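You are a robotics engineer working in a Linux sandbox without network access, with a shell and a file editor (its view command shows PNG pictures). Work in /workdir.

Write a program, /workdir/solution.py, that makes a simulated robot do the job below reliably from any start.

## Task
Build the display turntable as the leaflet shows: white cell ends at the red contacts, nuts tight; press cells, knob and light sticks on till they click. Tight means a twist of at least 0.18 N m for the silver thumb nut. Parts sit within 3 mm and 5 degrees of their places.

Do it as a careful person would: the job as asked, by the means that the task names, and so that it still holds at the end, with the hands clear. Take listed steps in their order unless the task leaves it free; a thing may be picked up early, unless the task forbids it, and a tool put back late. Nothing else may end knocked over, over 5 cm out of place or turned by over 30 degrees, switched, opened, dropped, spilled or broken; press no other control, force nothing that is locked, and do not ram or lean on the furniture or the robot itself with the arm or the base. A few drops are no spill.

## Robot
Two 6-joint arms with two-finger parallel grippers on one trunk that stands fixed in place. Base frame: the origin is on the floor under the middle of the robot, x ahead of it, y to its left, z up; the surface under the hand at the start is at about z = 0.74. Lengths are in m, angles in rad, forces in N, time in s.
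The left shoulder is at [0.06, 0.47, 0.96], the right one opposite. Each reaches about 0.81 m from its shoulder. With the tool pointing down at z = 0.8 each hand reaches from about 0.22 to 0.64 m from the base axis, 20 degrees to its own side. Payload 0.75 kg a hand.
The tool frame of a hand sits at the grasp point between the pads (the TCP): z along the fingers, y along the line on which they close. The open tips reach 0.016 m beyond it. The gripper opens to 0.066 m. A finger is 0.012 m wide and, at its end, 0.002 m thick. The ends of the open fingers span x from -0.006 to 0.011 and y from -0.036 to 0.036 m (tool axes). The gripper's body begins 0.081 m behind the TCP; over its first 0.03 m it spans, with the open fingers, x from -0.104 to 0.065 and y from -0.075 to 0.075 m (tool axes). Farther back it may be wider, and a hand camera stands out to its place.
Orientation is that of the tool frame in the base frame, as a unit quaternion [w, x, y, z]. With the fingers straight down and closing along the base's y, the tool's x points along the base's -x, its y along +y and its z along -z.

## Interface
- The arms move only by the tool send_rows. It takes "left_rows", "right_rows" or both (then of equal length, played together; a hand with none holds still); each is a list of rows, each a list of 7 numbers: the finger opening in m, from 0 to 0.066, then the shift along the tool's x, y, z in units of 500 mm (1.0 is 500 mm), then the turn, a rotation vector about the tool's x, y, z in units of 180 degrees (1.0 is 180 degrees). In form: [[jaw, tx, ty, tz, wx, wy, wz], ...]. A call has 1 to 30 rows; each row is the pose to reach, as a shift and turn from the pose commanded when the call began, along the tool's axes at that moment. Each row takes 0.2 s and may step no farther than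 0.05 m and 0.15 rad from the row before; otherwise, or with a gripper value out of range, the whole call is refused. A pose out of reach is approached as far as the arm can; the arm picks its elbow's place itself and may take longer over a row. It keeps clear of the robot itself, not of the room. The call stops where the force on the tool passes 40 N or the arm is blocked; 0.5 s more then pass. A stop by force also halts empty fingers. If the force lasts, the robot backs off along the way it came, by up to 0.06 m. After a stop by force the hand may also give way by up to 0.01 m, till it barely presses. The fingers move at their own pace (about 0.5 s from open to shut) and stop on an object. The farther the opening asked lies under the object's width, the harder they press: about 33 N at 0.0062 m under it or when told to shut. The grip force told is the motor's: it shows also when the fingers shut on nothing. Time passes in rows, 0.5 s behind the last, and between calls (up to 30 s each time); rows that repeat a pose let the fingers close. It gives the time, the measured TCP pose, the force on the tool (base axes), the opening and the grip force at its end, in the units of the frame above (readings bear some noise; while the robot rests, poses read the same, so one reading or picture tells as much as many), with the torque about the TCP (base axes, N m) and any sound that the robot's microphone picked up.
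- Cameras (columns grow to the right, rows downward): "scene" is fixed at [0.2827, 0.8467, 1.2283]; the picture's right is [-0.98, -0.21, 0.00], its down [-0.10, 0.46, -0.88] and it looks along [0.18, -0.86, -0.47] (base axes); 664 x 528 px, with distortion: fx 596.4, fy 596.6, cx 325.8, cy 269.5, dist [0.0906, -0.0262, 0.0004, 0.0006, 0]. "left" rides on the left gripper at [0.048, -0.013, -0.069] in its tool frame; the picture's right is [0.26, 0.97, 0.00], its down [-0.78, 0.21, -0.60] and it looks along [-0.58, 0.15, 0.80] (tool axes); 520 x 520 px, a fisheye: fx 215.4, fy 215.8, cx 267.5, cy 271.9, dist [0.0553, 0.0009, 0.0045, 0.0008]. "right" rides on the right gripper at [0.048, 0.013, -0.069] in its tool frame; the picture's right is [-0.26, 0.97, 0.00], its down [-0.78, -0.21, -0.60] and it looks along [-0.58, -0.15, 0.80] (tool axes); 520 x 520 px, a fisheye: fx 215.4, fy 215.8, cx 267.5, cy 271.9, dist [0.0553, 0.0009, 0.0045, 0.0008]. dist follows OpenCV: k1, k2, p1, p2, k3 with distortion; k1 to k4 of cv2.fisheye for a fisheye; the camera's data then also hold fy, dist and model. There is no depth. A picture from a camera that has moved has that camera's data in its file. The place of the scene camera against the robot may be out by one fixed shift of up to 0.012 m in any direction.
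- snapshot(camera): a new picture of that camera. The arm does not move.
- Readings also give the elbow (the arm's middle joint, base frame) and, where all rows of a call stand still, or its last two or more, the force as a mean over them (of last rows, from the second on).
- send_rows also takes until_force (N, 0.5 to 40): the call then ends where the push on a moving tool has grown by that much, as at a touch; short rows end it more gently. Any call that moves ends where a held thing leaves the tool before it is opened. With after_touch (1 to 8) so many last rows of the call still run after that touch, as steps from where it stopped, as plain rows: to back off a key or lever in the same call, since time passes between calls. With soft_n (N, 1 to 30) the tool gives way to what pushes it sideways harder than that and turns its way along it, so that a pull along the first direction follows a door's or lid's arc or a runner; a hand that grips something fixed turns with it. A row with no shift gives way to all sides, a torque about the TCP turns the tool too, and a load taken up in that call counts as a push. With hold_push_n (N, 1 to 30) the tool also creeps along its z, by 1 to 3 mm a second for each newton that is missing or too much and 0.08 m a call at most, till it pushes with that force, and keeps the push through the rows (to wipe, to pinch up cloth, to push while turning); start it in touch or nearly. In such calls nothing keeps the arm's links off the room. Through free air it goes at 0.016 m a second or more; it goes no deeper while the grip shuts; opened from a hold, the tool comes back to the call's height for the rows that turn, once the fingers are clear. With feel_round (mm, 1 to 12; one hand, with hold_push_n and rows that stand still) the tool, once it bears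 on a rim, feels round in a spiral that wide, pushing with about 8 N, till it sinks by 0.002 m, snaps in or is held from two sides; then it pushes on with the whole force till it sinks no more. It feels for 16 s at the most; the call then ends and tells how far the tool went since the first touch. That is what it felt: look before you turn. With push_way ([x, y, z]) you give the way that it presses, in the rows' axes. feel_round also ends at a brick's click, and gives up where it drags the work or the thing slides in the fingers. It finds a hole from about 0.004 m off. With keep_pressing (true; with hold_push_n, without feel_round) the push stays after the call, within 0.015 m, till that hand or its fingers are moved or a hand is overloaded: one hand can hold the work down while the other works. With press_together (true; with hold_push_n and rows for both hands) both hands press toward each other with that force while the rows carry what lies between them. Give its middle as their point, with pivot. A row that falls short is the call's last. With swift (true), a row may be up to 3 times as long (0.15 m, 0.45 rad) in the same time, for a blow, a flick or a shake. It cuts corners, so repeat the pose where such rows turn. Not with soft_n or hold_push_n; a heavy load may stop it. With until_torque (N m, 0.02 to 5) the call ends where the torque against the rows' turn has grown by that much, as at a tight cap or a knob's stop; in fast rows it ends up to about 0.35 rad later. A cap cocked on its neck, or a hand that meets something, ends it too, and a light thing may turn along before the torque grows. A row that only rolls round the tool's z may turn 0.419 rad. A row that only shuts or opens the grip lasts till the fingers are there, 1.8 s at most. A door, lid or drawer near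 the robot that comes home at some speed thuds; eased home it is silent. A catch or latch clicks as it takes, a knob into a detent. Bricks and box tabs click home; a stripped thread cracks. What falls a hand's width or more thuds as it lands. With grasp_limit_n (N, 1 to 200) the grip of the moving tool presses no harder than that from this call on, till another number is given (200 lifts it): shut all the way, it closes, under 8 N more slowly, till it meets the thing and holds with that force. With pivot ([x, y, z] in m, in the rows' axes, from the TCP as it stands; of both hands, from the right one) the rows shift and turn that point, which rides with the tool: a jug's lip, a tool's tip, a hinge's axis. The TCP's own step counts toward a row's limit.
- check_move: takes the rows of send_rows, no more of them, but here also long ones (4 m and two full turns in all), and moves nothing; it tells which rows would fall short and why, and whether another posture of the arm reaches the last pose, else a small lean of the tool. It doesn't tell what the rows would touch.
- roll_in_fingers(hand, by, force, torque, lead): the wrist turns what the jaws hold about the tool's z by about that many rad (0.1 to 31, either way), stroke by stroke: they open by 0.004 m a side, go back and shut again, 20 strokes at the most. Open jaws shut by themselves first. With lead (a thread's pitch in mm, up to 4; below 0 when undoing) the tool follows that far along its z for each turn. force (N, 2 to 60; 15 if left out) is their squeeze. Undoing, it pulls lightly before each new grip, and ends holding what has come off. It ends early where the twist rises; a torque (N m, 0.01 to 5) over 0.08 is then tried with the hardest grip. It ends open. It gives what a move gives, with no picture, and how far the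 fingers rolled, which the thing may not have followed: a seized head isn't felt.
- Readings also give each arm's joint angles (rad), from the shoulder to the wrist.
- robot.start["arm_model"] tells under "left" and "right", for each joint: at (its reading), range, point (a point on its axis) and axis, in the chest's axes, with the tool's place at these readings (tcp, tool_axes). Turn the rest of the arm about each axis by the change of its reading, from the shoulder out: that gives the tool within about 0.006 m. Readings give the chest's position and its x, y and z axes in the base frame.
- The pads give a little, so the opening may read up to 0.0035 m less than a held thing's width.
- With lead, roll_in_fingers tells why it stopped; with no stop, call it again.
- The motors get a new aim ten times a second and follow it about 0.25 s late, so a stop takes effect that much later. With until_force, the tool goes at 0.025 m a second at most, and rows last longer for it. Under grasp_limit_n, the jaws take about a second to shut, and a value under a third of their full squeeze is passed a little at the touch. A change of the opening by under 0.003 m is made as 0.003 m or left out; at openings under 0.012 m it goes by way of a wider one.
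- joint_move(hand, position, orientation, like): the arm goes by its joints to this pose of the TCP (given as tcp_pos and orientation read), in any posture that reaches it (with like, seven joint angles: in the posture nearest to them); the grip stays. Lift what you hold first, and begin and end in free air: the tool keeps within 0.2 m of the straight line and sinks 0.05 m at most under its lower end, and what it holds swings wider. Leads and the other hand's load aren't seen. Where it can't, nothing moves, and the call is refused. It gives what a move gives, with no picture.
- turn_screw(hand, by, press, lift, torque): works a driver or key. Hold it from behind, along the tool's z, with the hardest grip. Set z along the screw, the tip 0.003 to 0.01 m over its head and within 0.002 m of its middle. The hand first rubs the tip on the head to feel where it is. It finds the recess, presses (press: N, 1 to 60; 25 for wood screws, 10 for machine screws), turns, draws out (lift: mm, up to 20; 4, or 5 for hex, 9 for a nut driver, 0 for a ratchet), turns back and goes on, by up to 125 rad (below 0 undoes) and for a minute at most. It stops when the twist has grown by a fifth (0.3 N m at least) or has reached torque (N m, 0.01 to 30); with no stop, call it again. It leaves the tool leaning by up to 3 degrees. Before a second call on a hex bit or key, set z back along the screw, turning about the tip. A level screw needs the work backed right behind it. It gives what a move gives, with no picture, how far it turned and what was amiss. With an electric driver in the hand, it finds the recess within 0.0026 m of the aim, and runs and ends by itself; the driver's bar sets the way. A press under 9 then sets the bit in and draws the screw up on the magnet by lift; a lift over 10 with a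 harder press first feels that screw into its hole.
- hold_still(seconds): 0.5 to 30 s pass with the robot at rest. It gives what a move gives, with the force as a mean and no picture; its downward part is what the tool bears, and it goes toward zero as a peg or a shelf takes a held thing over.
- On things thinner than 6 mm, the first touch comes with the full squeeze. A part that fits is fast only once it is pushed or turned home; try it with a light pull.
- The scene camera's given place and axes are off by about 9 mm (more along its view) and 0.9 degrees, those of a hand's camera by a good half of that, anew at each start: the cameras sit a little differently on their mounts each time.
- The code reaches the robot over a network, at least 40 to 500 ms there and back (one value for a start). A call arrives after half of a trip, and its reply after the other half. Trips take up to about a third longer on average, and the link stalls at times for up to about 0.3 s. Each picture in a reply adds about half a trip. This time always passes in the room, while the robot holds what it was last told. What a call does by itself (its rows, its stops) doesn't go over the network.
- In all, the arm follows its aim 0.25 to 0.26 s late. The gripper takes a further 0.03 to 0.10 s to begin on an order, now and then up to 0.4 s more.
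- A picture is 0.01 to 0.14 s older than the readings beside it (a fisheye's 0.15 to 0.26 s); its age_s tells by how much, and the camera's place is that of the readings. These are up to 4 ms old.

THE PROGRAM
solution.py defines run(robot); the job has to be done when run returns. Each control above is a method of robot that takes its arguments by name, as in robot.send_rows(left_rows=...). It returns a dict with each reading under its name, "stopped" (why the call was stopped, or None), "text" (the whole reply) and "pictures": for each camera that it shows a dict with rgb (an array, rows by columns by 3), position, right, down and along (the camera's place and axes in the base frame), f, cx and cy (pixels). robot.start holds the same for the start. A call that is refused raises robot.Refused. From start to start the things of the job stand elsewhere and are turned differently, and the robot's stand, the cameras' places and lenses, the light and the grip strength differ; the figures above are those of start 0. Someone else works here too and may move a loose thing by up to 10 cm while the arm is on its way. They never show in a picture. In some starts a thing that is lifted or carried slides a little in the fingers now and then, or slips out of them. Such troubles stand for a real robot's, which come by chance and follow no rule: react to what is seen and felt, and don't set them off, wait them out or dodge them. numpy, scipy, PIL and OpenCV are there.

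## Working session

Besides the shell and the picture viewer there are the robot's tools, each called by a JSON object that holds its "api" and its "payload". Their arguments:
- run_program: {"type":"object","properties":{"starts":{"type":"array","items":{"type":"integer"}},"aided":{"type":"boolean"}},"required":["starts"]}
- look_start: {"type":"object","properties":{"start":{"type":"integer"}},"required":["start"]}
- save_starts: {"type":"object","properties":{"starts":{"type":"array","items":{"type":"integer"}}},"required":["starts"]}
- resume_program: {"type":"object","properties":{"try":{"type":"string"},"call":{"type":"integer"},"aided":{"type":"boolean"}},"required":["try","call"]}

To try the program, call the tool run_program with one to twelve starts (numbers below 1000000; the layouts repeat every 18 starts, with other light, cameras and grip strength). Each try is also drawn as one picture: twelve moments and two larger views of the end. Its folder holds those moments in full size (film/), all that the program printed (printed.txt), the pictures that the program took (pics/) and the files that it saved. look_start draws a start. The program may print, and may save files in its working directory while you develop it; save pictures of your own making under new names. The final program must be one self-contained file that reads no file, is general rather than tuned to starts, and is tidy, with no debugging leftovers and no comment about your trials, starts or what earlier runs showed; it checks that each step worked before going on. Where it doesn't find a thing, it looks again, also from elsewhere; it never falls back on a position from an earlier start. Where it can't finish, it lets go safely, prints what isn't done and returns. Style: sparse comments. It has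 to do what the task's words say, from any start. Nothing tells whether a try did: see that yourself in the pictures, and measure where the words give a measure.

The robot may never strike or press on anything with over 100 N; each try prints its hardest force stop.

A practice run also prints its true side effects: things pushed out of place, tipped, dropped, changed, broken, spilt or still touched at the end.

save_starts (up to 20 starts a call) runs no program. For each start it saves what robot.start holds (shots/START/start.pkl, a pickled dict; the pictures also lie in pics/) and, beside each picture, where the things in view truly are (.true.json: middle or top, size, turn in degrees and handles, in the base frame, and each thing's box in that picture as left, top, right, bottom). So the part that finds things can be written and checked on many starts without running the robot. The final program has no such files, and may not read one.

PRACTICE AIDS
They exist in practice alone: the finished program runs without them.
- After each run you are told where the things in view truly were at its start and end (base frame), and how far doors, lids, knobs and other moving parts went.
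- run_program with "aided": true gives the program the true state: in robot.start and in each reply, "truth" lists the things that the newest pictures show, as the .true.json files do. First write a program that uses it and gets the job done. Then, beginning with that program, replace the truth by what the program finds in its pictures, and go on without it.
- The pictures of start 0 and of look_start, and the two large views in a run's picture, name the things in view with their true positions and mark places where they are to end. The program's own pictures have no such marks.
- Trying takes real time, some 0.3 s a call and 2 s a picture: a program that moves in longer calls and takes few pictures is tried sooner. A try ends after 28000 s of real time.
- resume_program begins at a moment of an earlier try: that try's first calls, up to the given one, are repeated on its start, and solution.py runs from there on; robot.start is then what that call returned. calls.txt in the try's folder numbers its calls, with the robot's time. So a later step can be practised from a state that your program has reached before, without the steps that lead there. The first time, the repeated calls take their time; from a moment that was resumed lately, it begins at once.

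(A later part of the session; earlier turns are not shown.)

```bash
cd /workdir && cat src/f_arm.py src/g_hand.py
```

```text
# ---------------------------------------------------------------- arm control

OPEN = 0.066
STIFFNESS = np.array([80.0, 260, 200, 125, 125, 10])
HAIR = np.array([2.5, 3, 3, 0.5, 0.5, 3]) * 1e-3
DRAG = np.array([7, 0, 0, 0, 9, 8]) * 1e-3
WINDUP = np.array([4, 5, 5, 6, 7, 12]) * 1e-3


class Arm:
    """A joint only follows once its aim leads it by its play, so every move is planned in joint space."""

    def __init__(self, robot, side):
        self.robot, self.side, self.sign = robot, side, 1 if side == 'left' else -1
        self.offset, self.jaw, self.clicked = np.zeros(6), OPEN, False
        self.read(robot.start)
        self.aim, self.home = self.q, self.aimed(np.array([0.3, 0.4 * self.sign, 0.95]))

    def read(self, reply):
        def get(name):
            return np.array(reply[f'{self.side}_{name}'])

        q = get('joint angles')[[0, 1, 3, 4, 5, 6]]
        T, J = forward(self.sign, q)
        R = Rotation.from_quat(np.roll(get('orientation'), -1)).as_matrix()
        weight = np.repeat([15, 0.7], 3)
        J, miss = J * weight[:, None], np.r_[get('tcp_pos') - T[:3, 3], rotvec(R @ T[:3, :3].T)] * weight
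        self.q = q + np.linalg.solve(J.T @ J + np.eye(6), J.T @ miss)
        self.width, self.force, self.torque = float(get('grip_width')), get('wrist_force'), get('wrist_torque')
        heard = str(reply.get('heard'))
        self.clicked = 'pop' not in heard and (self.clicked or 'snap' in heard)

    @property
    def tool(self):
        return forward(self.sign, self.q + self.offset)[0]

    def joints(self, T):
        q = inverse(self.sign, T)
        if q is None or q[2] < JOINT_LOW[2]:
            raise Trouble(f'the {self.side} hand cannot reach {T[:3, 3].round(3)}')
        return q - self.offset

    def aimed(self, p, tilt=0.0, spin=0.0):
        """Tool pose at p, the fingers leaning away from the shoulder by tilt."""
        d = p - shoulder(self.sign)
        return pose(p, rot_z(np.arctan2(d[1], d[0])) @ rot_y(-tilt) @ TOOL_DOWN @ rot_z(spin))

    def jump(self, q):
        """A move to an absolute pose, after which the commanded pose is known."""
        T = forward(self.sign, q)[0]
        orientation = np.roll(Rotation.from_matrix(T[:3, :3]).as_quat(), 1)
        self.read(self.robot.joint_move(hand=self.side, position=T[:3, 3].tolist(), orientation=orientation.tolist(),
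                                        like=np.insert(q, 2, 0).tolist()))
        self.aim = q

    def rows(self, aims):
        back = inv(forward(self.sign, self.aim)[0])
        steps = [back @ forward(self.sign, q)[0] for q in aims]
        return [[float(self.jaw), *(S[:3, 3] / 0.5).tolist(), *(rotvec(S[:3, :3]) / np.pi).tolist()] for S in steps]

    def send(self, aims):
        play({self: aims})

    def set_jaw(self, jaw):
        set_jaws({self: jaw})

    def ramp(self, a, b, step, swing=0.12):
        d = forward(self.sign, (a + b) / 2)[1] @ (b - a)
        n = int(max(norm(d[:3]) / step, norm(d[3:]) / swing, np.abs(b - a).max() / 0.12)) + 1
        return list(np.linspace(a, b, n + 1)[1:])

    def friction(self, q):
        """Sag and play of each joint."""
        reach = norm((forward(self.sign, q)[0][:3, 3] - shoulder(self.sign))[:2])
        return np.array([0, -42 * reach, -10, 0, -1, 0]) * 1e-3, np.array([4.2, 25 * reach, 8, 1.2, 2.5, 5]) * 1e-3

    def load(self):
        """Where each aim stands within its joint's play (-1 to 1, a little more against an obstacle)."""
        sag, play = self.friction(self.q)
        return np.clip(self.aim - self.q - sag, -play - WINDUP, play + WINDUP) / play

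    def leads(self, goals):
        """For each of the joint angles in goals, the aims at the start and at the end of the way there."""
        q, load = self.q, self.load()
        for goal in goals:
            load = np.where(goal > q, np.maximum(load, 0.8), np.where(goal < q, np.minimum(load, -0.8), load))
            yield [at + sag + play * load for at in (q, goal) for sag, play in [self.friction(at)]]
            q = goal

    def plan(self, goals, step=0.04):
        aims = [self.aim]
        for start, end in self.leads(goals):
            if np.abs(start - aims[-1]).max() > 6e-3:
                aims += self.ramp(aims[-1], start, 0.04)
            aims += self.ramp(aims[-1], end, step)
        return aims[1:]

    def follow(self, goals, step=0.04):
        self.send(self.plan(goals, step))

    def path(self, a, b):
        turn, shift = rotvec(b[:3, :3] @ a[:3, :3].T), b[:3, 3] - a[:3, 3]
        shares = np.linspace(0, 1, int(norm(shift) / 0.015) + 2)[1:]
        return [self.joints(pose(a[:3, 3] + t * shift, rot(t * turn) @ a[:3, :3])) for t in shares]

    def line(self, T, step=0.015):
        self.follow(self.path(self.tool, T), step)

    def rise(self, height):
        T = self.tool
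        self.line(self.raised(T, T[2, 3] + height))

    def nudge(self, T, step=0.004):
        """A short move that leaves alone the joints which would have to turn back by a hair."""
        move = self.joints(T) - self.q
        idle = (np.abs(move) < HAIR) & (self.load() * np.sign(move) < 0.6)
        J = forward(self.sign, self.q)[1] * np.array([1, 1, 0.2, 0.02, 0.02, 0.05])[:, None]
        free = J[:, ~idle]
        move[~idle] += np.linalg.solve(free.T @ free + 1e-4 * np.eye(free.shape[1]), free.T @ J[:, idle] @ move[idle])
        self.follow([self.q + np.where(idle, 0, move)], step)

    def miss(self, T):
        return self.tool[:3, 3] - T[:3, 3]

    def settle(self, T, tolerance, tries=4):
        for _ in range(tries):
            miss = self.miss(T)
            if norm(miss[:2]) < tolerance and abs(miss[2]) < 2.5 * tolerance:
                break
            self.nudge(T)

    def bearing(self, force):
        """The aim that presses straight down with this force, or pulls up with a negative one."""
        sag, play = self.friction(self.q)
        J = forward(self.sign, self.q)[1]
        return self.q + sag + play * np.sign(force) * np.array([0, 1, 1, 0, 0, 0]) - force * J[2] / STIFFNESS

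    def sideways(self, offset):
        """The move of waist and wrist alone that shifts the tool by this offset (x, y, turn)."""
        move = np.zeros(6)
        move[[0, 4, 5]] = np.linalg.solve(forward(self.sign, self.q)[1][[0, 1, 5]][:, [0, 4, 5]], offset)
        return move

    def bear(self, force, T=None):
        """Presses with this force, steering back over T where one is given."""
        move = self.sideways([0, 0, 0] if T is None else -self.miss(T) * [1, 1, 0])
        aim = self.bearing(force) + move + np.clip(move, -DRAG / 2, DRAG / 2)
        self.send(self.ramp(self.aim, aim, 0.008) + [aim])

    def rub(self, offsets, force):
        """Slides the tool through these offsets while it presses with this force."""
        aims, last = [self.aim], 0
        for move in map(self.sideways, offsets):
            aims += self.ramp(aims[-1], self.bearing(force) + move + np.clip(3 * (move - last), -DRAG, DRAG), 0.0035, 0.015)
            last = move
        self.send(aims[1:])

    def slack(self):
        return self.q + self.friction(self.q)[0]

    def relax(self):
        self.send(self.ramp(self.aim, self.slack(), 0.04))

    def roll(self, angle, aim):
        """Turns the last joint to this angle while the others keep this aim."""
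        angles = np.linspace(self.aim[5], angle, int(abs(angle - self.aim[5]) / 0.4) + 2)
        self.send([np.r_[aim[:5], a] for a in angles])

    def raised(self, T, height):
        """T lifted to this height, and drawn toward the shoulder as far as it takes to reach it."""
        T = pose([*T[:2, 3], max(T[2, 3], height)], T[:3, :3])
        inward = unit((shoulder(self.sign) - T[:3, 3]) * [1, 1, 0])
        while norm(wrist(T) - shoulder(self.sign)) > 0.598:
            T[:3, 3] += 0.002 * inward
        return T

    def route(self, T, height):
        """Joint angles on the way up to this height, across and down to T."""
        start = self.tool
        here, there = self.raised(start, height), self.raised(T, height)
        a, b = self.joints(here), self.joints(there)
        count = int(max(norm(there[:3, 3] - here[:3, 3]) / 0.1, np.abs(b - a).max() / 0.5)) + 2
        across = [pose(here[:3, 3] + t * (there - here)[:3, 3], forward(self.sign, a + t * (b - a) + self.offset)[0][:3, :3])
                  for t in np.linspace(0, 1, count)[1:-1]]
        return ([a] * int(here[2, 3] > start[2, 3] + 0.004) + [self.joints(self.raised(at, 0)) for at in across] + [b]
                + [self.joints(T)] * int(there[2, 3] > T[2, 3] + 0.002))


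def play(plans):
    """Sends each arm through its aims, all at once."""
    count = max(len(aims) for aims in plans.values())
    for first in range(0, count, 30):
        chunk = {arm: [aims[min(i, len(aims) - 1)] for i in range(first, min(first + 30, count))] for arm, aims in plans.items()}
        reply = next(iter(plans)).robot.send_rows(**{f'{arm.side}_rows': arm.rows(aims) for arm, aims in chunk.items()})
        for arm, aims in chunk.items():
            arm.read(reply)
            arm.aim = arm.slack() if reply['stopped'] else aims[-1]
        if reply['stopped'] or 'out of reach' in reply['text']:
            raise Stopped(reply['stopped'] or 'a pose was out of reach')


def set_jaws(openings):
    for arm, jaw in openings.items():
        arm.jaw = min(jaw, OPEN)
    play({arm: [arm.aim] * 2 for arm in openings})


# ---------------------------------------------------------------- an arm with its camera

TABLE_Z = 0.74
TABLE_TOP = pose([0, 0, TABLE_Z])
TIP = np.array([3, 0, 17]) * MM


class Hand(Arm):
    def __init__(self, robot, side):
        super().__init__(robot, side)
        self.setting = [(TABLE, TABLE_TOP)]
        self.mount = self.first_mount = measure_mount(View(robot.start['pictures'][side]), self.sign, self.width)[0]

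    def look(self):
        self.read(self.robot.hold_still(seconds=0.5))
        view = View(self.robot.snapshot(camera=self.side)['pictures'][self.side], finger_blockers(self.mount, self.width))
        view.hand, view.q = self, self.q
        return view

    def camera(self, q):
        return forward(self.sign, q + self.offset)[0] @ self.mount


def staged(view, others):
    """The table and these bodies in the frame of a view's camera."""
    back = inv(view.hand.camera(view.q))
    return [(body, back @ T) for body, T in (*view.hand.setting, *others)]


def locate(view, body, T, shift, turn, others=(), axes=np.eye(3)):
    """Fits a body near pose T; shift (mm) and turn (degrees) are the doubts along and about the axes."""
    camera = view.hand.camera(view.q)
    back = inv(camera)
    doubt = freedom(back @ pose(T[:3, 3], axes), np.array(shift) * MM, np.array(turn) * DEG)
    found = view.fit_body(body, back @ T, doubt, staged(view, others))
    found.seen, found.T = found.T, camera @ found.T
    return found


def on_table(x, y, yaw):
    return pose([x, y, TABLE_Z], rot_z(yaw))


def calibrate(hands, sights):
    """Joint offsets and camera mounts from views of the base; each is a hand, its joint angles and the pose seen."""
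    doubt = np.tile(np.r_[25, 7, 7, 45, 30, 35, 0.3, 0.3, 0.7, 5, 5, 5] * 1e-3, 2)

    def adopt(x):
        for hand, v in zip(hands, (x[:24] * doubt).reshape(2, 12)):
            hand.offset = v[:6]
            hand.mount = pose(TIP + v[6:9], rot(v[9:])) @ pose(-TIP) @ hand.first_mount

    def misses(x):
        adopt(x)
        out = [x[:24]]
        for hand, q, seen in sights:
            D = inv(on_table(*x[24:])) @ hand.camera(q) @ seen
            out += [D[:3, 3] / (0.4 * MM), rotvec(D[:3, :3]) / (0.2 * DEG)]
        return np.concatenate(out)

    T = sights[0][0].camera(sights[0][1]) @ sights[0][2]
    best = least_squares(misses, np.r_[np.zeros(24), T[:2, 3], yaw_of(T)], loss='soft_l1', f_scale=3, x_scale='jac', xtol=1e-4)
    adopt(best.x)
    return on_table(*best.x[24:]), np.sqrt(np.mean(best.fun[24:] ** 2))
```

```bash
cd /workdir && ls runs 2>/dev/null | tail -3; ls -d */ | head -30; d=$(ls -d */058*91* 2>/dev/null | head -1); echo $d; cat dev/mk.sh; cat dev/x6.py; cat dev/ed.py
```

```text
058_start92
058_start93
058_start94
dev/
pics/
runs/
shots/
src/
start0/
runs/058_start91
#!/bin/bash
# mk.sh script.py : solution.py = pieces + dev hooks + script
cd /workdir; cat src/[a-y]_*.py dev/hooks.py "$@" > solution.py; python3 -c "import ast;ast.parse(open('solution.py').read())"


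def verdict(job):
    """dev: compares the truth with the seats"""
    seen = {}
    for hand in job.hands.values():
        if job.rig.T is not None and not job.held:
            job.watch(hand, job.rig.T[:3, 3] + 0.05 * UP, 0.3); seen[hand.side] = PROXY[0].truth
    job.park(*job.hands.values())
    pickle.dump(seen, open('end.pkl', 'wb'))
    print('built', len(job.rig.built), 'backdrop', [t['tilt'] for tr in seen.values() for t in tr if 'backdrop' in t['name']])


def main(robot):
    job = Builder(PROXY[0])
    job.build()
    verdict(job)
def sub(f,a,b,n=1):
    s=open('/workdir/src/'+f).read()
    assert s.count(a)>=1,(f,a)
    assert n==0 or s.count(a)==n,(f,a,s.count(a))
    open('/workdir/src/'+f,'w').write(s.replace(a,b))
def cut(f,a,b,new):
    s=open('/workdir/src/'+f).read()
    i=s.index(a); j=s.index(b,i) if b else len(s)
    open('/workdir/src/'+f,'w').write(s[:i]+new+s[j:])
```

```bash
cd /workdir && cat src/j_bench.py src/i_rig.py
```

```text
# ---------------------------------------------------------------- the bench

MIDDLE = np.array([0.46, 0.03, TABLE_Z])
CALIBRATION_VIEWS = [(-0.1, 0, 0.17, 0, 0), (-0.02, 0, 0.13, 0.55, 0), (-0.06, 0.04, 0.15, 0.1, 1.6),
                     (-0.06, -0.04, 0.15, 0.3, -1.6), (-0.2, 0, 0.17, 0.7, 0), (-0.08, 0, 0.12, 0, 0.3)]
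GLANCES = np.array([(0, 0, 0), (0.09, 0, 0), (-0.05, 0.07, 0), (-0.05, -0.07, 0)])


def reaching(hand, p, tilt=0.0, spin=0.0):
    """Tool pose at p that leans no more than it must."""
    for lean in np.arange(tilt, 1.1, 0.02):
        T = hand.aimed(p, lean, spin)
        q = inverse(hand.sign, T)
        if q is not None and q[2] > 0.6:
            return T
    return hand.raised(T, 0)


def watching(hand, point, distance, tilt=0.25, spin=0.0):
    """Tool pose from which the camera has the point in the clear part of its picture."""
    for lean in np.arange(tilt, 1.2, 0.04):
        T = hand.aimed(point, lean, spin)
        T[:3, 3] -= T[:3, :3] @ (hand.mount[:3, 3] + distance * np.array([-0.12, 0, 1]))
        q = inverse(hand.sign, T)
        if q is not None and q[2] > 0.55:
            break
    T[0, 3] += max(TRUNK_X + 0.01 - wrist(T)[0], 0)
    return hand.raised(T, 0)


def on_floor(p):
    return np.array([p[0], p[1], TABLE_Z])


class Bench:
    """What stands where on the table, and the way of the hands over it."""

    def __init__(self, robot):
        self.robot, self.hands = robot, {side: Hand(robot, side) for side in ('left', 'right')}
        self.rig, self.loose, self.held, self.out = Rig(), [], None, set()
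        self.front, self.gap, self.flats, self.rejected = None, None, [], []
        self.last_seen, self.astray = MIDDLE, False

    def scene(self, without=None):
        return self.rig.scene() + [(PARTS[name].body, T) for name, T in self.loose if T is not without]

    def places(self, kind):
        return [T for name, T in self.loose if name == kind]

    def preferred(self, part):
        return sorted(self.hands.values(), key=lambda hand: hand.side != part.side)

    def forget(self, T):
        """Strikes the part at T from the list, so that it is looked for unless it is taken."""
        self.loose = [item for item in self.loose if item[1] is not T]
        self.last_seen, self.astray = T[:3, 3], True

    def failures(self, T):
        """How often a part could not be taken at this place."""
        return sum(norm((T - other)[:2, 3]) < 0.02 for other in self.rejected)

    def route(self, hand, T, height=0.0):
        """The way to T, at this height or just high enough to pass over everything."""
        load = np.array([[0, 0, 0.018]])
        if self.held and self.held[0] is hand:
            load = np.vstack([load, apply(inv(self.held[2]), self.held[1].body.corners())])
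        load = np.vstack([load @ at[:3, :3].T for at in (hand.tool, T)])
        line, top = np.linspace(hand.tool[:2, 3], T[:2, 3], 20), TABLE_Z + (0.035 if self.gap else 0.105)
        for body, at in self.scene():
            corners = apply(at, body.corners())
            middle = corners[:, :2].mean(0)
            if norm(line - middle).min() < norm(corners[:, :2] - middle).max() + norm(load[:, :2]).max() + 0.04:
                top = max(top, corners[:, 2].max())
        return hand.route(T, max(top + 0.018 - load[:, 2].min(), height))

    def park(self, *hands):
        hands = [hand for hand in hands if hand.side in self.out]
        if hands:
            play({hand: hand.plan(self.route(hand, hand.home)) for hand in hands})
        self.out -= {hand.side for hand in hands}

    def travel(self, hand, T, height=0.0):
        self.park(*(other for other in self.hands.values() if other is not hand))
        self.out.add(hand.side)
        hand.follow(self.route(hand, T, height), 0.025 if self.held else 0.04)

    def hover(self, hand, T, gap, height=0.0):
        self.travel(hand, hand.raised(T, T[2, 3] + gap), height)

    def watch(self, hand, point, distance, tilt=0.25, spin=0.0):
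        self.travel(hand, watching(hand, point, distance, tilt, spin))
        return hand.look()

    def find_base(self, hand, centre):
        for aside in GLANCES:
            found = self.rig.search(self.watch(hand, on_floor(centre) + aside, 0.34), centre + aside, 0.17)
            if found:
                self.rig.T = found.T
                return
        raise Trouble('the base is nowhere to be seen')

    def calibrate(self):
        """Learns the true posture of both arms from views of the base."""
        for _ in range(3):
            self.find_base(self.hands['right'], MIDDLE)
            sights = []
            for hand in self.hands['right'], self.hands['left']:
                out = unit((self.rig.T[:3, 3] - shoulder(hand.sign)) * [1, 1, 0])
                for k, (along, across, height, tilt, spin) in enumerate(CALIBRATION_VIEWS):
                    p = on_floor(self.rig.T[:3, 3]) + along * out + across * np.cross(UP, out) + height * UP
                    self.travel(hand, reaching(hand, p, tilt, spin))
                    view = hand.look()
                    found = self.rig.fit(view, self.rig.T, 9, 2.5)
                    if found.score < 0.6:
                        found = self.rig.search(view, self.rig.T[:3, 3], 0.08) or found
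                    found = self.rig.fit(view, found.T, 3, 1.5)
                    if found.score > 0.5:
                        sights.append((hand, view.q, found.seen))
                        self.rig.T, miss = calibrate(self.hands.values(), sights)
            note('calibrated', len(sights), miss, self.rig.T[:2, 3], yaw_of(self.rig.T) / DEG)
            if len(sights) > 9 and miss < 3:
                return
        raise Trouble('the cameras cannot be calibrated')

    def missing(self, kind):
        return max(sum(name == kind for name, _ in STEPS), 1) - self.rig.count(kind) - len(self.places(kind))

    def ground(self, p):
        """How far the table, tray or base under a point lies over a tray's floor."""
        floors = [(0, T, (0.164, 0.129)) for kind, T in self.loose if not PARTS[kind].grips]
        floors.append((0.046 if self.rig.count('deck') else 0.001, self.rig.T, (0.105, 0.085)))
        return max([-0.004] + [z for z, T, half in floors if np.all(np.abs(apply(inv(T), p)[:2]) < half)])

    def weigh(self, view, body, T, shift, turn):
        """The merit and pose of a body fitted near T, in a list that is empty where the fit is not credible."""
        scene, eye = self.scene(), view.hand.camera(view.q)[:3, 3]
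        fit = locate(view, body, T, shift, turn, scene)
        ray = unit(apply(fit.T, [body.corners().mean(0)]) - eye)
        taken = any(body.cast(apply(inv(at), eye), ray @ at[:3, :3])[0] < 9 for other, at in scene if other is body)
        if taken or fit.score < 0.45 or fit.count < 21:
            return []
        return [(fit.score + 0.5 * max(evidence(view, body, fit.T, scene), -0.6), fit.T)]

    def detect(self, views, kind, centre, reach):
        """Weighed poses of what the views show of a missing kind of part that lies as it was laid out near centre."""
        part, wanted, found = PARTS[kind], self.missing(kind), []
        known = [item for item in self.scene() if item[0] not in (LEFT_TRAY, RIGHT_TRAY)]
        grounds = [WOOD, SLATE if part.side == 'left' else GREY][:2 if part.grips else 1]
        rise, lean = (5, 3) if kind in ('deck', 'platter') else (0.3, 0.2) if part.grips else (0.05, 0.02)
        for view in views if wanted > 0 else ():
            for _, T in spot(view, part.body, part.rests, grounds, centre, reach, known)[:wanted + (6 if kind == 'stick' else 2)]:
                found += self.weigh(view, part.body, T, [3, 3, rise], [lean, lean, 6 if len(part.rests) > 1 else 0.1])
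        return found

    def adopt(self, kind, found):
        if found: note('found', kind, *[f'{s:.2f}@{T[0, 3] / MM:.0f},{T[1, 3] / MM:.0f},{T[2, 3] / MM:.0f}' for s, T in distinct(found, 0.02)[:self.missing(kind) + 1]])
        self.loose[:0] = [(kind, T) for _, T in distinct(found, 0.02)[:self.missing(kind)]]

    def survey(self, hand):
        """Finds a hand's tray and the parts on it."""
        kinds, tray = [kind for kind, part in PARTS.items() if part.side == hand.side], f'{hand.side} tray'
        for aside in GLANCES:
            centre = np.array([0.44, 0.02 + 0.29 * hand.sign, TABLE_Z]) + aside
            views = [self.watch(hand, centre, 0.38)]
            for kind in kinds[:kinds.index(tray) + 1]:
                self.adopt(kind, self.detect(views, kind, centre + [0.04, 0, 0], 0.18 if kind == tray else 0.27))
            if self.places(tray):
                break
        else:
            raise Trouble(f'the {tray} is nowhere to be seen')
        centre = self.places(tray)[0][:3, 3]
        views.append(self.watch(hand, centre + [0.07, 0, 0], 0.3))
        for kind in kinds:
            self.adopt(kind, self.detect(views, kind, centre, 0.24))

    def measure_lane(self, hand):
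        """Finds the room between the trays, and how near the table's edge a foot of the base may come."""
        right, left = (apply(self.places(kind)[0], PARTS[kind].body.corners()) for kind in ('right tray', 'left tray'))
        self.gap = right[:, 1].max(), left[:, 1].min()
        for x in (0.29, 0.33, 0.25):
            edge = table_edge(self.watch(hand, on_floor((x, np.mean(self.gap))), 0.3, 0.1), np.mean(self.gap), self.scene())
            if edge is not None:
                break
        else:
            edge = max(left[:, 0].min(), right[:, 0].min()) - 0.03
        self.front = max(edge + 0.01, 0.29)
        trays = [(PARTS[kind].body, T) for kind, T in self.loose if not PARTS[kind].grips]
        for hand in self.hands.values():
            hand.setting = [(TABLE, pose([edge - TABLE.lo[0, 0], 0, TABLE_Z])), *trays]
        note('lane', self.gap, edge, left[:, 0].min(), right[:, 0].min())

    def explore(self):
        for hand in self.hands.values():
            hand.jump(hand.joints(lifted(hand.home, 0.03)))
        self.calibrate()
        for hand in self.hands.values():
            self.survey(hand)
        self.flats = [T[:3, 3] * [1, 1, 0] for kind, T in self.loose if kind in ('motor', 'orange', 'blue', 'green', 'knob', 'nut')]
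        self.measure_lane(self.hands['right'])

    def beyond(self, p):
        """How far a point lies outside the trays and the room between them, where tall things of no concern may stand."""
        corners = np.vstack([apply(T, PARTS[kind].body.corners()) for kind, T in self.loose if not PARTS[kind].grips])
        return max(p[0] - corners[:, 0].max(), p[1] - corners[:, 1].max(), corners[:, 1].min() - p[1], 0)

    def inspect(self, kind, point):
        """Looks closely from two sides at what may be the part; returns the merit and pose of each way in which it may lie."""
        part, scene, hand = PARTS[kind], self.scene(), min(self.hands.values(), key=lambda hand: span(hand, pose(point)))
        body, across, views = SOLIDS.get(part.body, part.body), unit(np.cross(UP, point - shoulder(hand.sign))), []
        for side in SIDES:
            aim, distance = point + side * (0.045 + body.size / 4) * across, 0.15 + body.size
            floor = TABLE_Z + (0.15 if self.beyond(aim) else 0.06)
            while (T := watching(hand, aim, distance, 0.1))[2, 3] < floor or clearance(T, gripper_points(OPEN), scene) < 0.02:
                distance += 0.02
            views.append(self.watch(hand, aim, distance, 0.1))
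        return self.judge(part, body, views, point)

    def judge(self, part, body, views, point):
        scene, found = self.scene(), []
        traces = [Trace(view, scene, point, 1.5 * body.size + 0.015, body.size / 12) for view in views]
        stains = [trace.stains(body, 0.15) for trace in traces]
        if not all(stains):
            return []
        crossed = crossing([trace.eye for trace in traces], [stain[0][1] for stain in stains])
        point = crossed if -0.005 < crossed[2] - TABLE_Z < 0.09 else point
        taken = [apply(at, body.centroid) for other, at in scene if other is part.body]
        floor = TRAY_Z + self.ground(point)
        poses = list(likely_poses(traces, body, point, part.rests, floor))
        if body is DECK:
            poses = [(propped_deck(views, T, scene), flat) for T, flat in poses]
        if body is STICK:
            poses.append((lying_stick(views, np.r_[point[:2], floor], scene), True))
        poses = [(T, flat) for T, flat in poses if all(norm(apply(T, body.centroid) - p) > 0.9 * min(body.size, 0.02) for p in taken)]
        most = max([0] + [sum(trace.merit(body, T)[0] for trace in traces) for T, _ in poses])
        for T, flat in poses if most > 0 else ():
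            level = flat and part.tilt(T) < 3 * DEG
            face, shift, turn = (part.body if level else body), *(([1.5, 1.5, 0.5], [0.5, 0.5, 4]) if flat else (1.5, 4))
            for view in views:
                fit = locate(view, face, T, shift, turn, scene)
                T = fit.T if fit.score > 0.4 else T
            edges = np.mean([locate(view, face, T, 0.6, 1, scene).score for view in views])
            gain, count = np.sum([trace.merit(body, T) for trace in traces], 0)
            afloat = max(abs(clearance(T, body.rim, scene)) - 3 * MM, 0) / 0.03 * (body.size < 0.06)
            doubt = 0.15 * min(self.failures(T), 4)
            found.append((edges + 0.7 * (gain / most - 1 - afloat) + 0.12 * flat + 0.04 * level - doubt, part.rolled(T)))
            log_pose(found[-1][0], T, gain / most, gain / (count + 1), edges, flat, level, afloat)
        return found

    def suspects(self, view, body, standing, centre):
        """Points at which a view shows what may be the body: the best of its standing poses, then patches of its colours."""
        trace = Trace(view, self.scene(), on_floor(centre) + 0.015 * UP, 0.22, 2 * MM)
        return ([apply(T, body.centroid) for merit, T in distinct(standing, 0.02)[:1] if merit > 0.75]
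                + [trace.eye + ray * (depth - min(body.size / 2, 0.015)) for _, ray, depth in trace.stains(body, 0.35) if depth < 9])

    def search(self, kind, near):
        """Looks for a part around near, then on its tray and around the base, each time from another side."""
        part, base, found, seen = PARTS[kind], self.rig.T[:3, 3], [], []
        body = SOLIDS.get(part.body, part.body)
        for aside, spin, margin in zip(GLANCES, (0, 0, 0.9, -0.9), (0.03, 0.08, 0.12, 0.12)):
            for centre in near + aside, self.places(f'{part.side} tray')[0][:3, 3] + aside, base + aside:
                view = self.watch(self.hands['left' if centre[1] > 0 else 'right'], on_floor(centre), 0.3, 0.25, spin)
                standing = self.detect([view], kind, centre, 0.19)
                found += standing if body.size > 0.06 else []
                points = [p for p in self.suspects(view, body, standing, centre) if self.beyond(p) < margin]
                for _ in range(2):
                    points = [p for p in points if all(norm(p - other) > body.size for other in seen)]
                    if points and all(merit < 0.55 for merit, _ in found):
                        note('  suspect', kind, points[0] / MM, len(points), len(standing))
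                        seen.append(points[0])
                        found += self.inspect(kind, points[0])
                if any(merit > 0.55 for merit, _ in found):
                    return self.adopt(kind, found)
            if any(merit > 0.35 for merit, _ in found):
                return self.adopt(kind, found)
        if all(merit < 0.22 for merit, _ in found):
            raise Lost(f'the {part.name} is nowhere to be seen')
        self.adopt(kind, found)

    def relocate(self):
        """Finds the base again, wherever it has got to."""
        free = [hand for hand in self.hands.values() if not (self.held and self.held[0] is hand)]
        hand = min(free, key=lambda hand: span(hand, self.rig.T))
        if not self.rig.see(self.watch(hand, self.rig.T[:3, 3], 0.25), 5, 2.5):
            self.find_base(hand, self.rig.T[:3, 3])
            self.rig.see(self.watch(hand, self.rig.T[:3, 3], 0.25), 5, 2.5)


# ---------------------------------------------------------------- the turntable

DECK_SEAT = pose([0, 0, 45 * MM])


def seat(x, y, z, yaw=0.0, lay=np.eye(4)):
    return pose(np.array([x, y, z]) * MM, rot_z(yaw)) @ lay


STEPS = [('motor', seat(*CRADLE, 5, np.pi / 2)), *[('cell', seat(*at, 22, 0, LYING)) for at in BEDS],
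         *[(gear, seat(*at, 24)) for gear, at in PINS.items()], ('deck', DECK_SEAT),
         *[('nut', seat(*at, 50)) for at in POSTS],
         *[('wheel', seat(x, y, 57, np.arctan2(y, x), LYING)) for x, y in POCKETS],
         ('knob', seat(*SHAFT, 52.8)), ('platter', seat(0, 0, 64)), *[('stick', seat(*at, 53.1)) for at in PEGS],
         ('backdrop', seat(*SLOT, 50))]


class Rig:
    """The base and what has been built on it."""

    def __init__(self):
        self.T, self.built = None, []

    def count(self, kind):
        return sum(name == kind for name, _ in self.built)

    def scene(self):
        return [] if self.T is None else [(BASE, self.T)] + [(PARTS[name].body, self.T @ at) for name, at in self.built]

    def face(self):
        """The body by which the rig is recognised, and the things that only stand behind or before it."""
        if not self.count('deck'):
            return BASE, [(PARTS[name].body, at) for name, at in self.built]
        firm = ('deck', 'nut', 'knob')
        sharp, vague = zip(*(PARTS[name].body.pieces(at[:3, 3]) for name, at in self.built if name in firm))
        rest = [(PARTS[name].body, at) for name, at in self.built if name not in firm]
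        return Body(*np.vstack(sharp), vague=np.vstack(vague)), [(BASE, np.eye(4)), *rest]

    def fit(self, view, T, shift, turn, others=()):
        body, rest = self.face()
        return locate(view, body, T, shift, turn, [*((other, T @ at) for other, at in rest), *others])

    def see(self, view, shift=3.0, turn=1.5, others=()):
        """Refits the pose from a view; tells whether that worked."""
        found = self.fit(view, on_table(*self.T[:2, 3], yaw_of(self.T)), [shift, shift, 0.8], [0.4, 0.4, turn], others)
        if found.score > 0.45:
            self.T = found.T
        return found.score > 0.45

    def search(self, view, centre, reach):
        """The best fit anywhere within reach of centre, or None."""
        body, at = (DECK, DECK_SEAT) if self.count('deck') else (BASE, np.eye(4))
        guesses = spot(view, body, headings(TABLE_TOP @ at, 360, 10), [WOOD], centre, reach)[:2]
        fits = [self.fit(view, T @ inv(at) @ twin, 8, [3, 3, 5]) for _, T in guesses for twin in turns(0, 180)]
        return max((found for found in fits if found.score > 0.45), key=lambda found: found.score, default=None)
```

```bash
cd /workdir && grep -nE "stance|after haul|no hold|TROUBLE|done |handle" runs/058_start91/printed.txt | cut -c1-150 | head -70; for d in runs/058_start*; do echo $d $(grep -E "stance" $d/printed.txt | tail -1 | cut -c1-100) $(grep "after haul" $d/printed.txt | tail -1 | cut -c1-70); done
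```

```text
1:907@1352 TROUBLE the thumb nut cannot be picked up 
runs/058_start83
runs/058_start84
runs/058_start85
runs/058_start86
runs/058_start87
runs/058_start88
runs/058_start89
runs/058_start90
runs/058_start91
runs/058_start92
runs/058_start93
runs/058_start94
```

```bash
cd /workdir && ls runs/058_start91 | head -20; cat dev/hooks.py | head -70
```

```text
calls.txt
end.pkl
film
film.png
log.pkl
moves.pkl
notes.txt
pics
printed.txt
solution.py
state_1004.pkl
state_1019.pkl
state_1025.pkl
state_103.pkl
state_1042.pkl
state_1048.pkl
state_1065.pkl
state_1071.pkl
state_1086.pkl
state_1092.pkl


# ================================================================ DEV ONLY
import pickle, time, io, os, traceback
NOTES = open('notes.txt', 'w', buffering=1)
say = print


def print(*a):
    say(*a, file=NOTES)
    if any(w in str(a) for w in ('TROUBLE', 'GAVE', 'Traceback', 'built')): say(*[str(x)[-400:] for x in a])


np.set_printoptions(precision=2, suppress=True, linewidth=220)


def _fmt(a):
    if isinstance(a, (float, np.floating)):
        return f'{a:.3g}' if abs(a) < 100 else f'{a:.0f}'
    if isinstance(a, np.ndarray):
        return '[' + ' '.join(_fmt(float(x)) if abs(x) < 0.95 and a.size < 3 else f'{x:.1f}' for x in a.ravel()) + ']'
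    if isinstance(a, (list, tuple)):
        return '(' + ' '.join(map(_fmt, a)) + ')'
    return str(a)


T0, CAP = time.time(), [3400]


class TimeUp(Exception):
    pass


class Proxy:
    def __init__(self, robot, calls=0):
        self.robot, self.start, self.Refused, self.calls, self.t = robot, robot.start, robot.Refused, calls, 0
        self.truth = robot.start.get('truth', [])
        self.last = robot.start

    def __getattr__(self, name):
        def call(**k):
            o = getattr(self.robot, name)(**k)
            self.calls += 1
            if time.time() - T0 > CAP[0]:
                CAP[0] = 1e9; raise TimeUp('dev time cap')
            self.t = o.get('t', self.t)
            self.last = o
            if o.get('truth'):
                self.truth = o['truth']
            txt = o.get('text', '')
            extra = [l for l in txt.split('\n') if l and not any(l.startswith(x) for x in ('t:', 'left_', 'right_', 'chest', 'stops so')) and 'joints allow' not in l]
            key = (name, ''.join(c for c in ' '.join(extra) if not c.isdigit() and c not in '-.'))
            if name != 'snapshot' and (o.get('stopped') or extra):
                print(f'   #{self.calls} {name}:', ' | '.join(extra)[:300])
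            SEEN.add(key)
            return o
        return call


PROXY, SEEN = [None], set()
LOG = []


def note(*a):
    print(f'{PROXY[0].calls}@{PROXY[0].t:.0f}', *map(_fmt, a))


_locate = locate
```

```bash
cd /workdir && grep -nE "stance|after haul|no hold|TROUBLE|done " runs/058_start91/notes.txt | cut -c1-130 | head -50; for d in runs/058_start*; do echo $d $(grep -E "stance" $d/notes.txt | tail -1 | cut -c1-100) "|" $(grep "after haul" $d/notes.txt | tail -1 | cut -c1-70); done
```

```text
18:58@139 stance [0.397 0.0646] -99.1 0.0106 7.95
20:81@173 after haul [-1.8 -1.9 0.6] -3.73
30:== 103 t=204 done 0
31:103@204 stance [0.385 0.0537] 89.2 0.0314 23
34:130@242 after haul [1.3 2.7 0.0] 0.142
37:159@282 after haul [-1.5 -2.6 0.2] 0.821
50:== 190 t=328 done 1
51:190@328 stance [0.384 0.0525] 90 0.0243 0.0201
64:== 218 t=370 done 2
65:218@370 stance [0.384 0.0526] -90 4.13 8.45
68:248@409 after haul [2.2 1.1 0.3] 0.473
71:274@445 after haul [1.3 -0.9 0.1] 1.21
73:290@470 after haul [1.0 -2.4 0.2] 0.0295
75:303@485 after haul [0.8 -2.2 0.4] 0.00418
77:316@499 after haul [1.1 -2.3 0.5] 0.0492
79:329@514 after haul [0.8 -2.1 0.4] -0.00791
81:344@530 after haul [-0.2 -0.5 0.3] -0.0556
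83:359@548 after haul [-0.0 -0.3 0.4] -0.0292
101:== 390 t=589 done 3
112:== 414 t=619 done 4
128:== 449 t=672 done 5
140:== 481 t=720 done 6
153:== 561 t=849 done 7
175:== 667 t=1005 done 8
188:== 757 t=1146 done 9
189:757@1146 no hold thumb nut [427.7 464.0 744.0]
193:776@1178 no hold thumb nut [357.3 -15.5 791.5]
197:795@1204 no hold thumb nut [357.3 -15.5 791.5]
201:815@1230 no hold thumb nut [357.3 -15.5 791.5]
205:835@1256 no hold thumb nut [357.3 -15.5 791.5]
209:851@1278 no hold thumb nut [357.3 -15.5 791.5]
213:868@1301 no hold thumb nut [357.3 -15.5 791.5]
217:887@1326 no hold thumb nut [357.3 -15.5 791.5]
221:907@1352 TROUBLE the thumb nut cannot be picked up 
237:== 1004 t=1503 done 10
246:== 1025 t=1537 done 11
255:== 1048 t=1572 done 12
265:== 1071 t=1605 done 13
274:== 1092 t=1637 done 14
286:== 1116 t=1672 done 15
295:== 1141 t=1706 done 16
316:== 1177 t=1757 done 17
331:== 1211 t=1802 done 18
352:== 1247 t=1849 done 19
runs/058_start83 173@325 stance [0.358 -0.0412] 90.3 6.27 41.7 | 295@476 after haul [1.1 -1.3 -0.2] -0.00922
runs/058_start84 208@349 stance [0.361 0.0489] -91.8 0.844 10.2 | 262@423 after haul [3.0 -3.1 -0.1] -0.248
runs/058_start85 161@324 stance [0.36 -0.0395] 88.6 6.13 45.5 | 209@402 after haul [2.4 0.8 0.3] 0.466
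runs/058_start86 346@517 stance [0.36 0.124] -91.4 4.06 14 | 287@455 after haul [4.6 4.0 -0.5] 1.23
runs/058_start87 235@438 stance [0.388 0.0233] -90 2.71 32.1 | 264@481 after haul [-3.8 -0.4 0.0] -0.73
runs/058_start88 180@344 stance [0.359 0.0126] -90.6 1.87 47.2 | 234@421 after haul [3.3 -1.9 -0.2] -0.788
runs/058_start89 181@359 stance [0.361 0.0526] -92.2 0.881 12.6 | 210@404 after haul [-3.3 1.7 -0.8] -1.34
runs/058_start90 222@389 stance [0.362 0.0521] -92.6 0.88 20.4 | 346@558 after haul [6.5 3.5 -0.7] -0.00439
runs/058_start91 218@370 stance [0.384 0.0526] -90 4.13 8.45 | 359@548 after haul [-0.0 -0.3 0.4] -0.0292
runs/058_start92 230@372 stance [0.359 0.046] -89.3 0.842 14.2 | 258@408 after haul [-4.9 1.3 -0.6] -2.41
runs/058_start93 194@319 stance [0.358 0.0553] -90 0.988 13.4 | 222@354 after haul [2.7 0.7 -0.1] 1.06
runs/058_start94 180@338 stance [0.36 0.00855] -91.1 2.14 43.6 | 207@379 after haul [1.2 3.3 -1.0] -1.13
```

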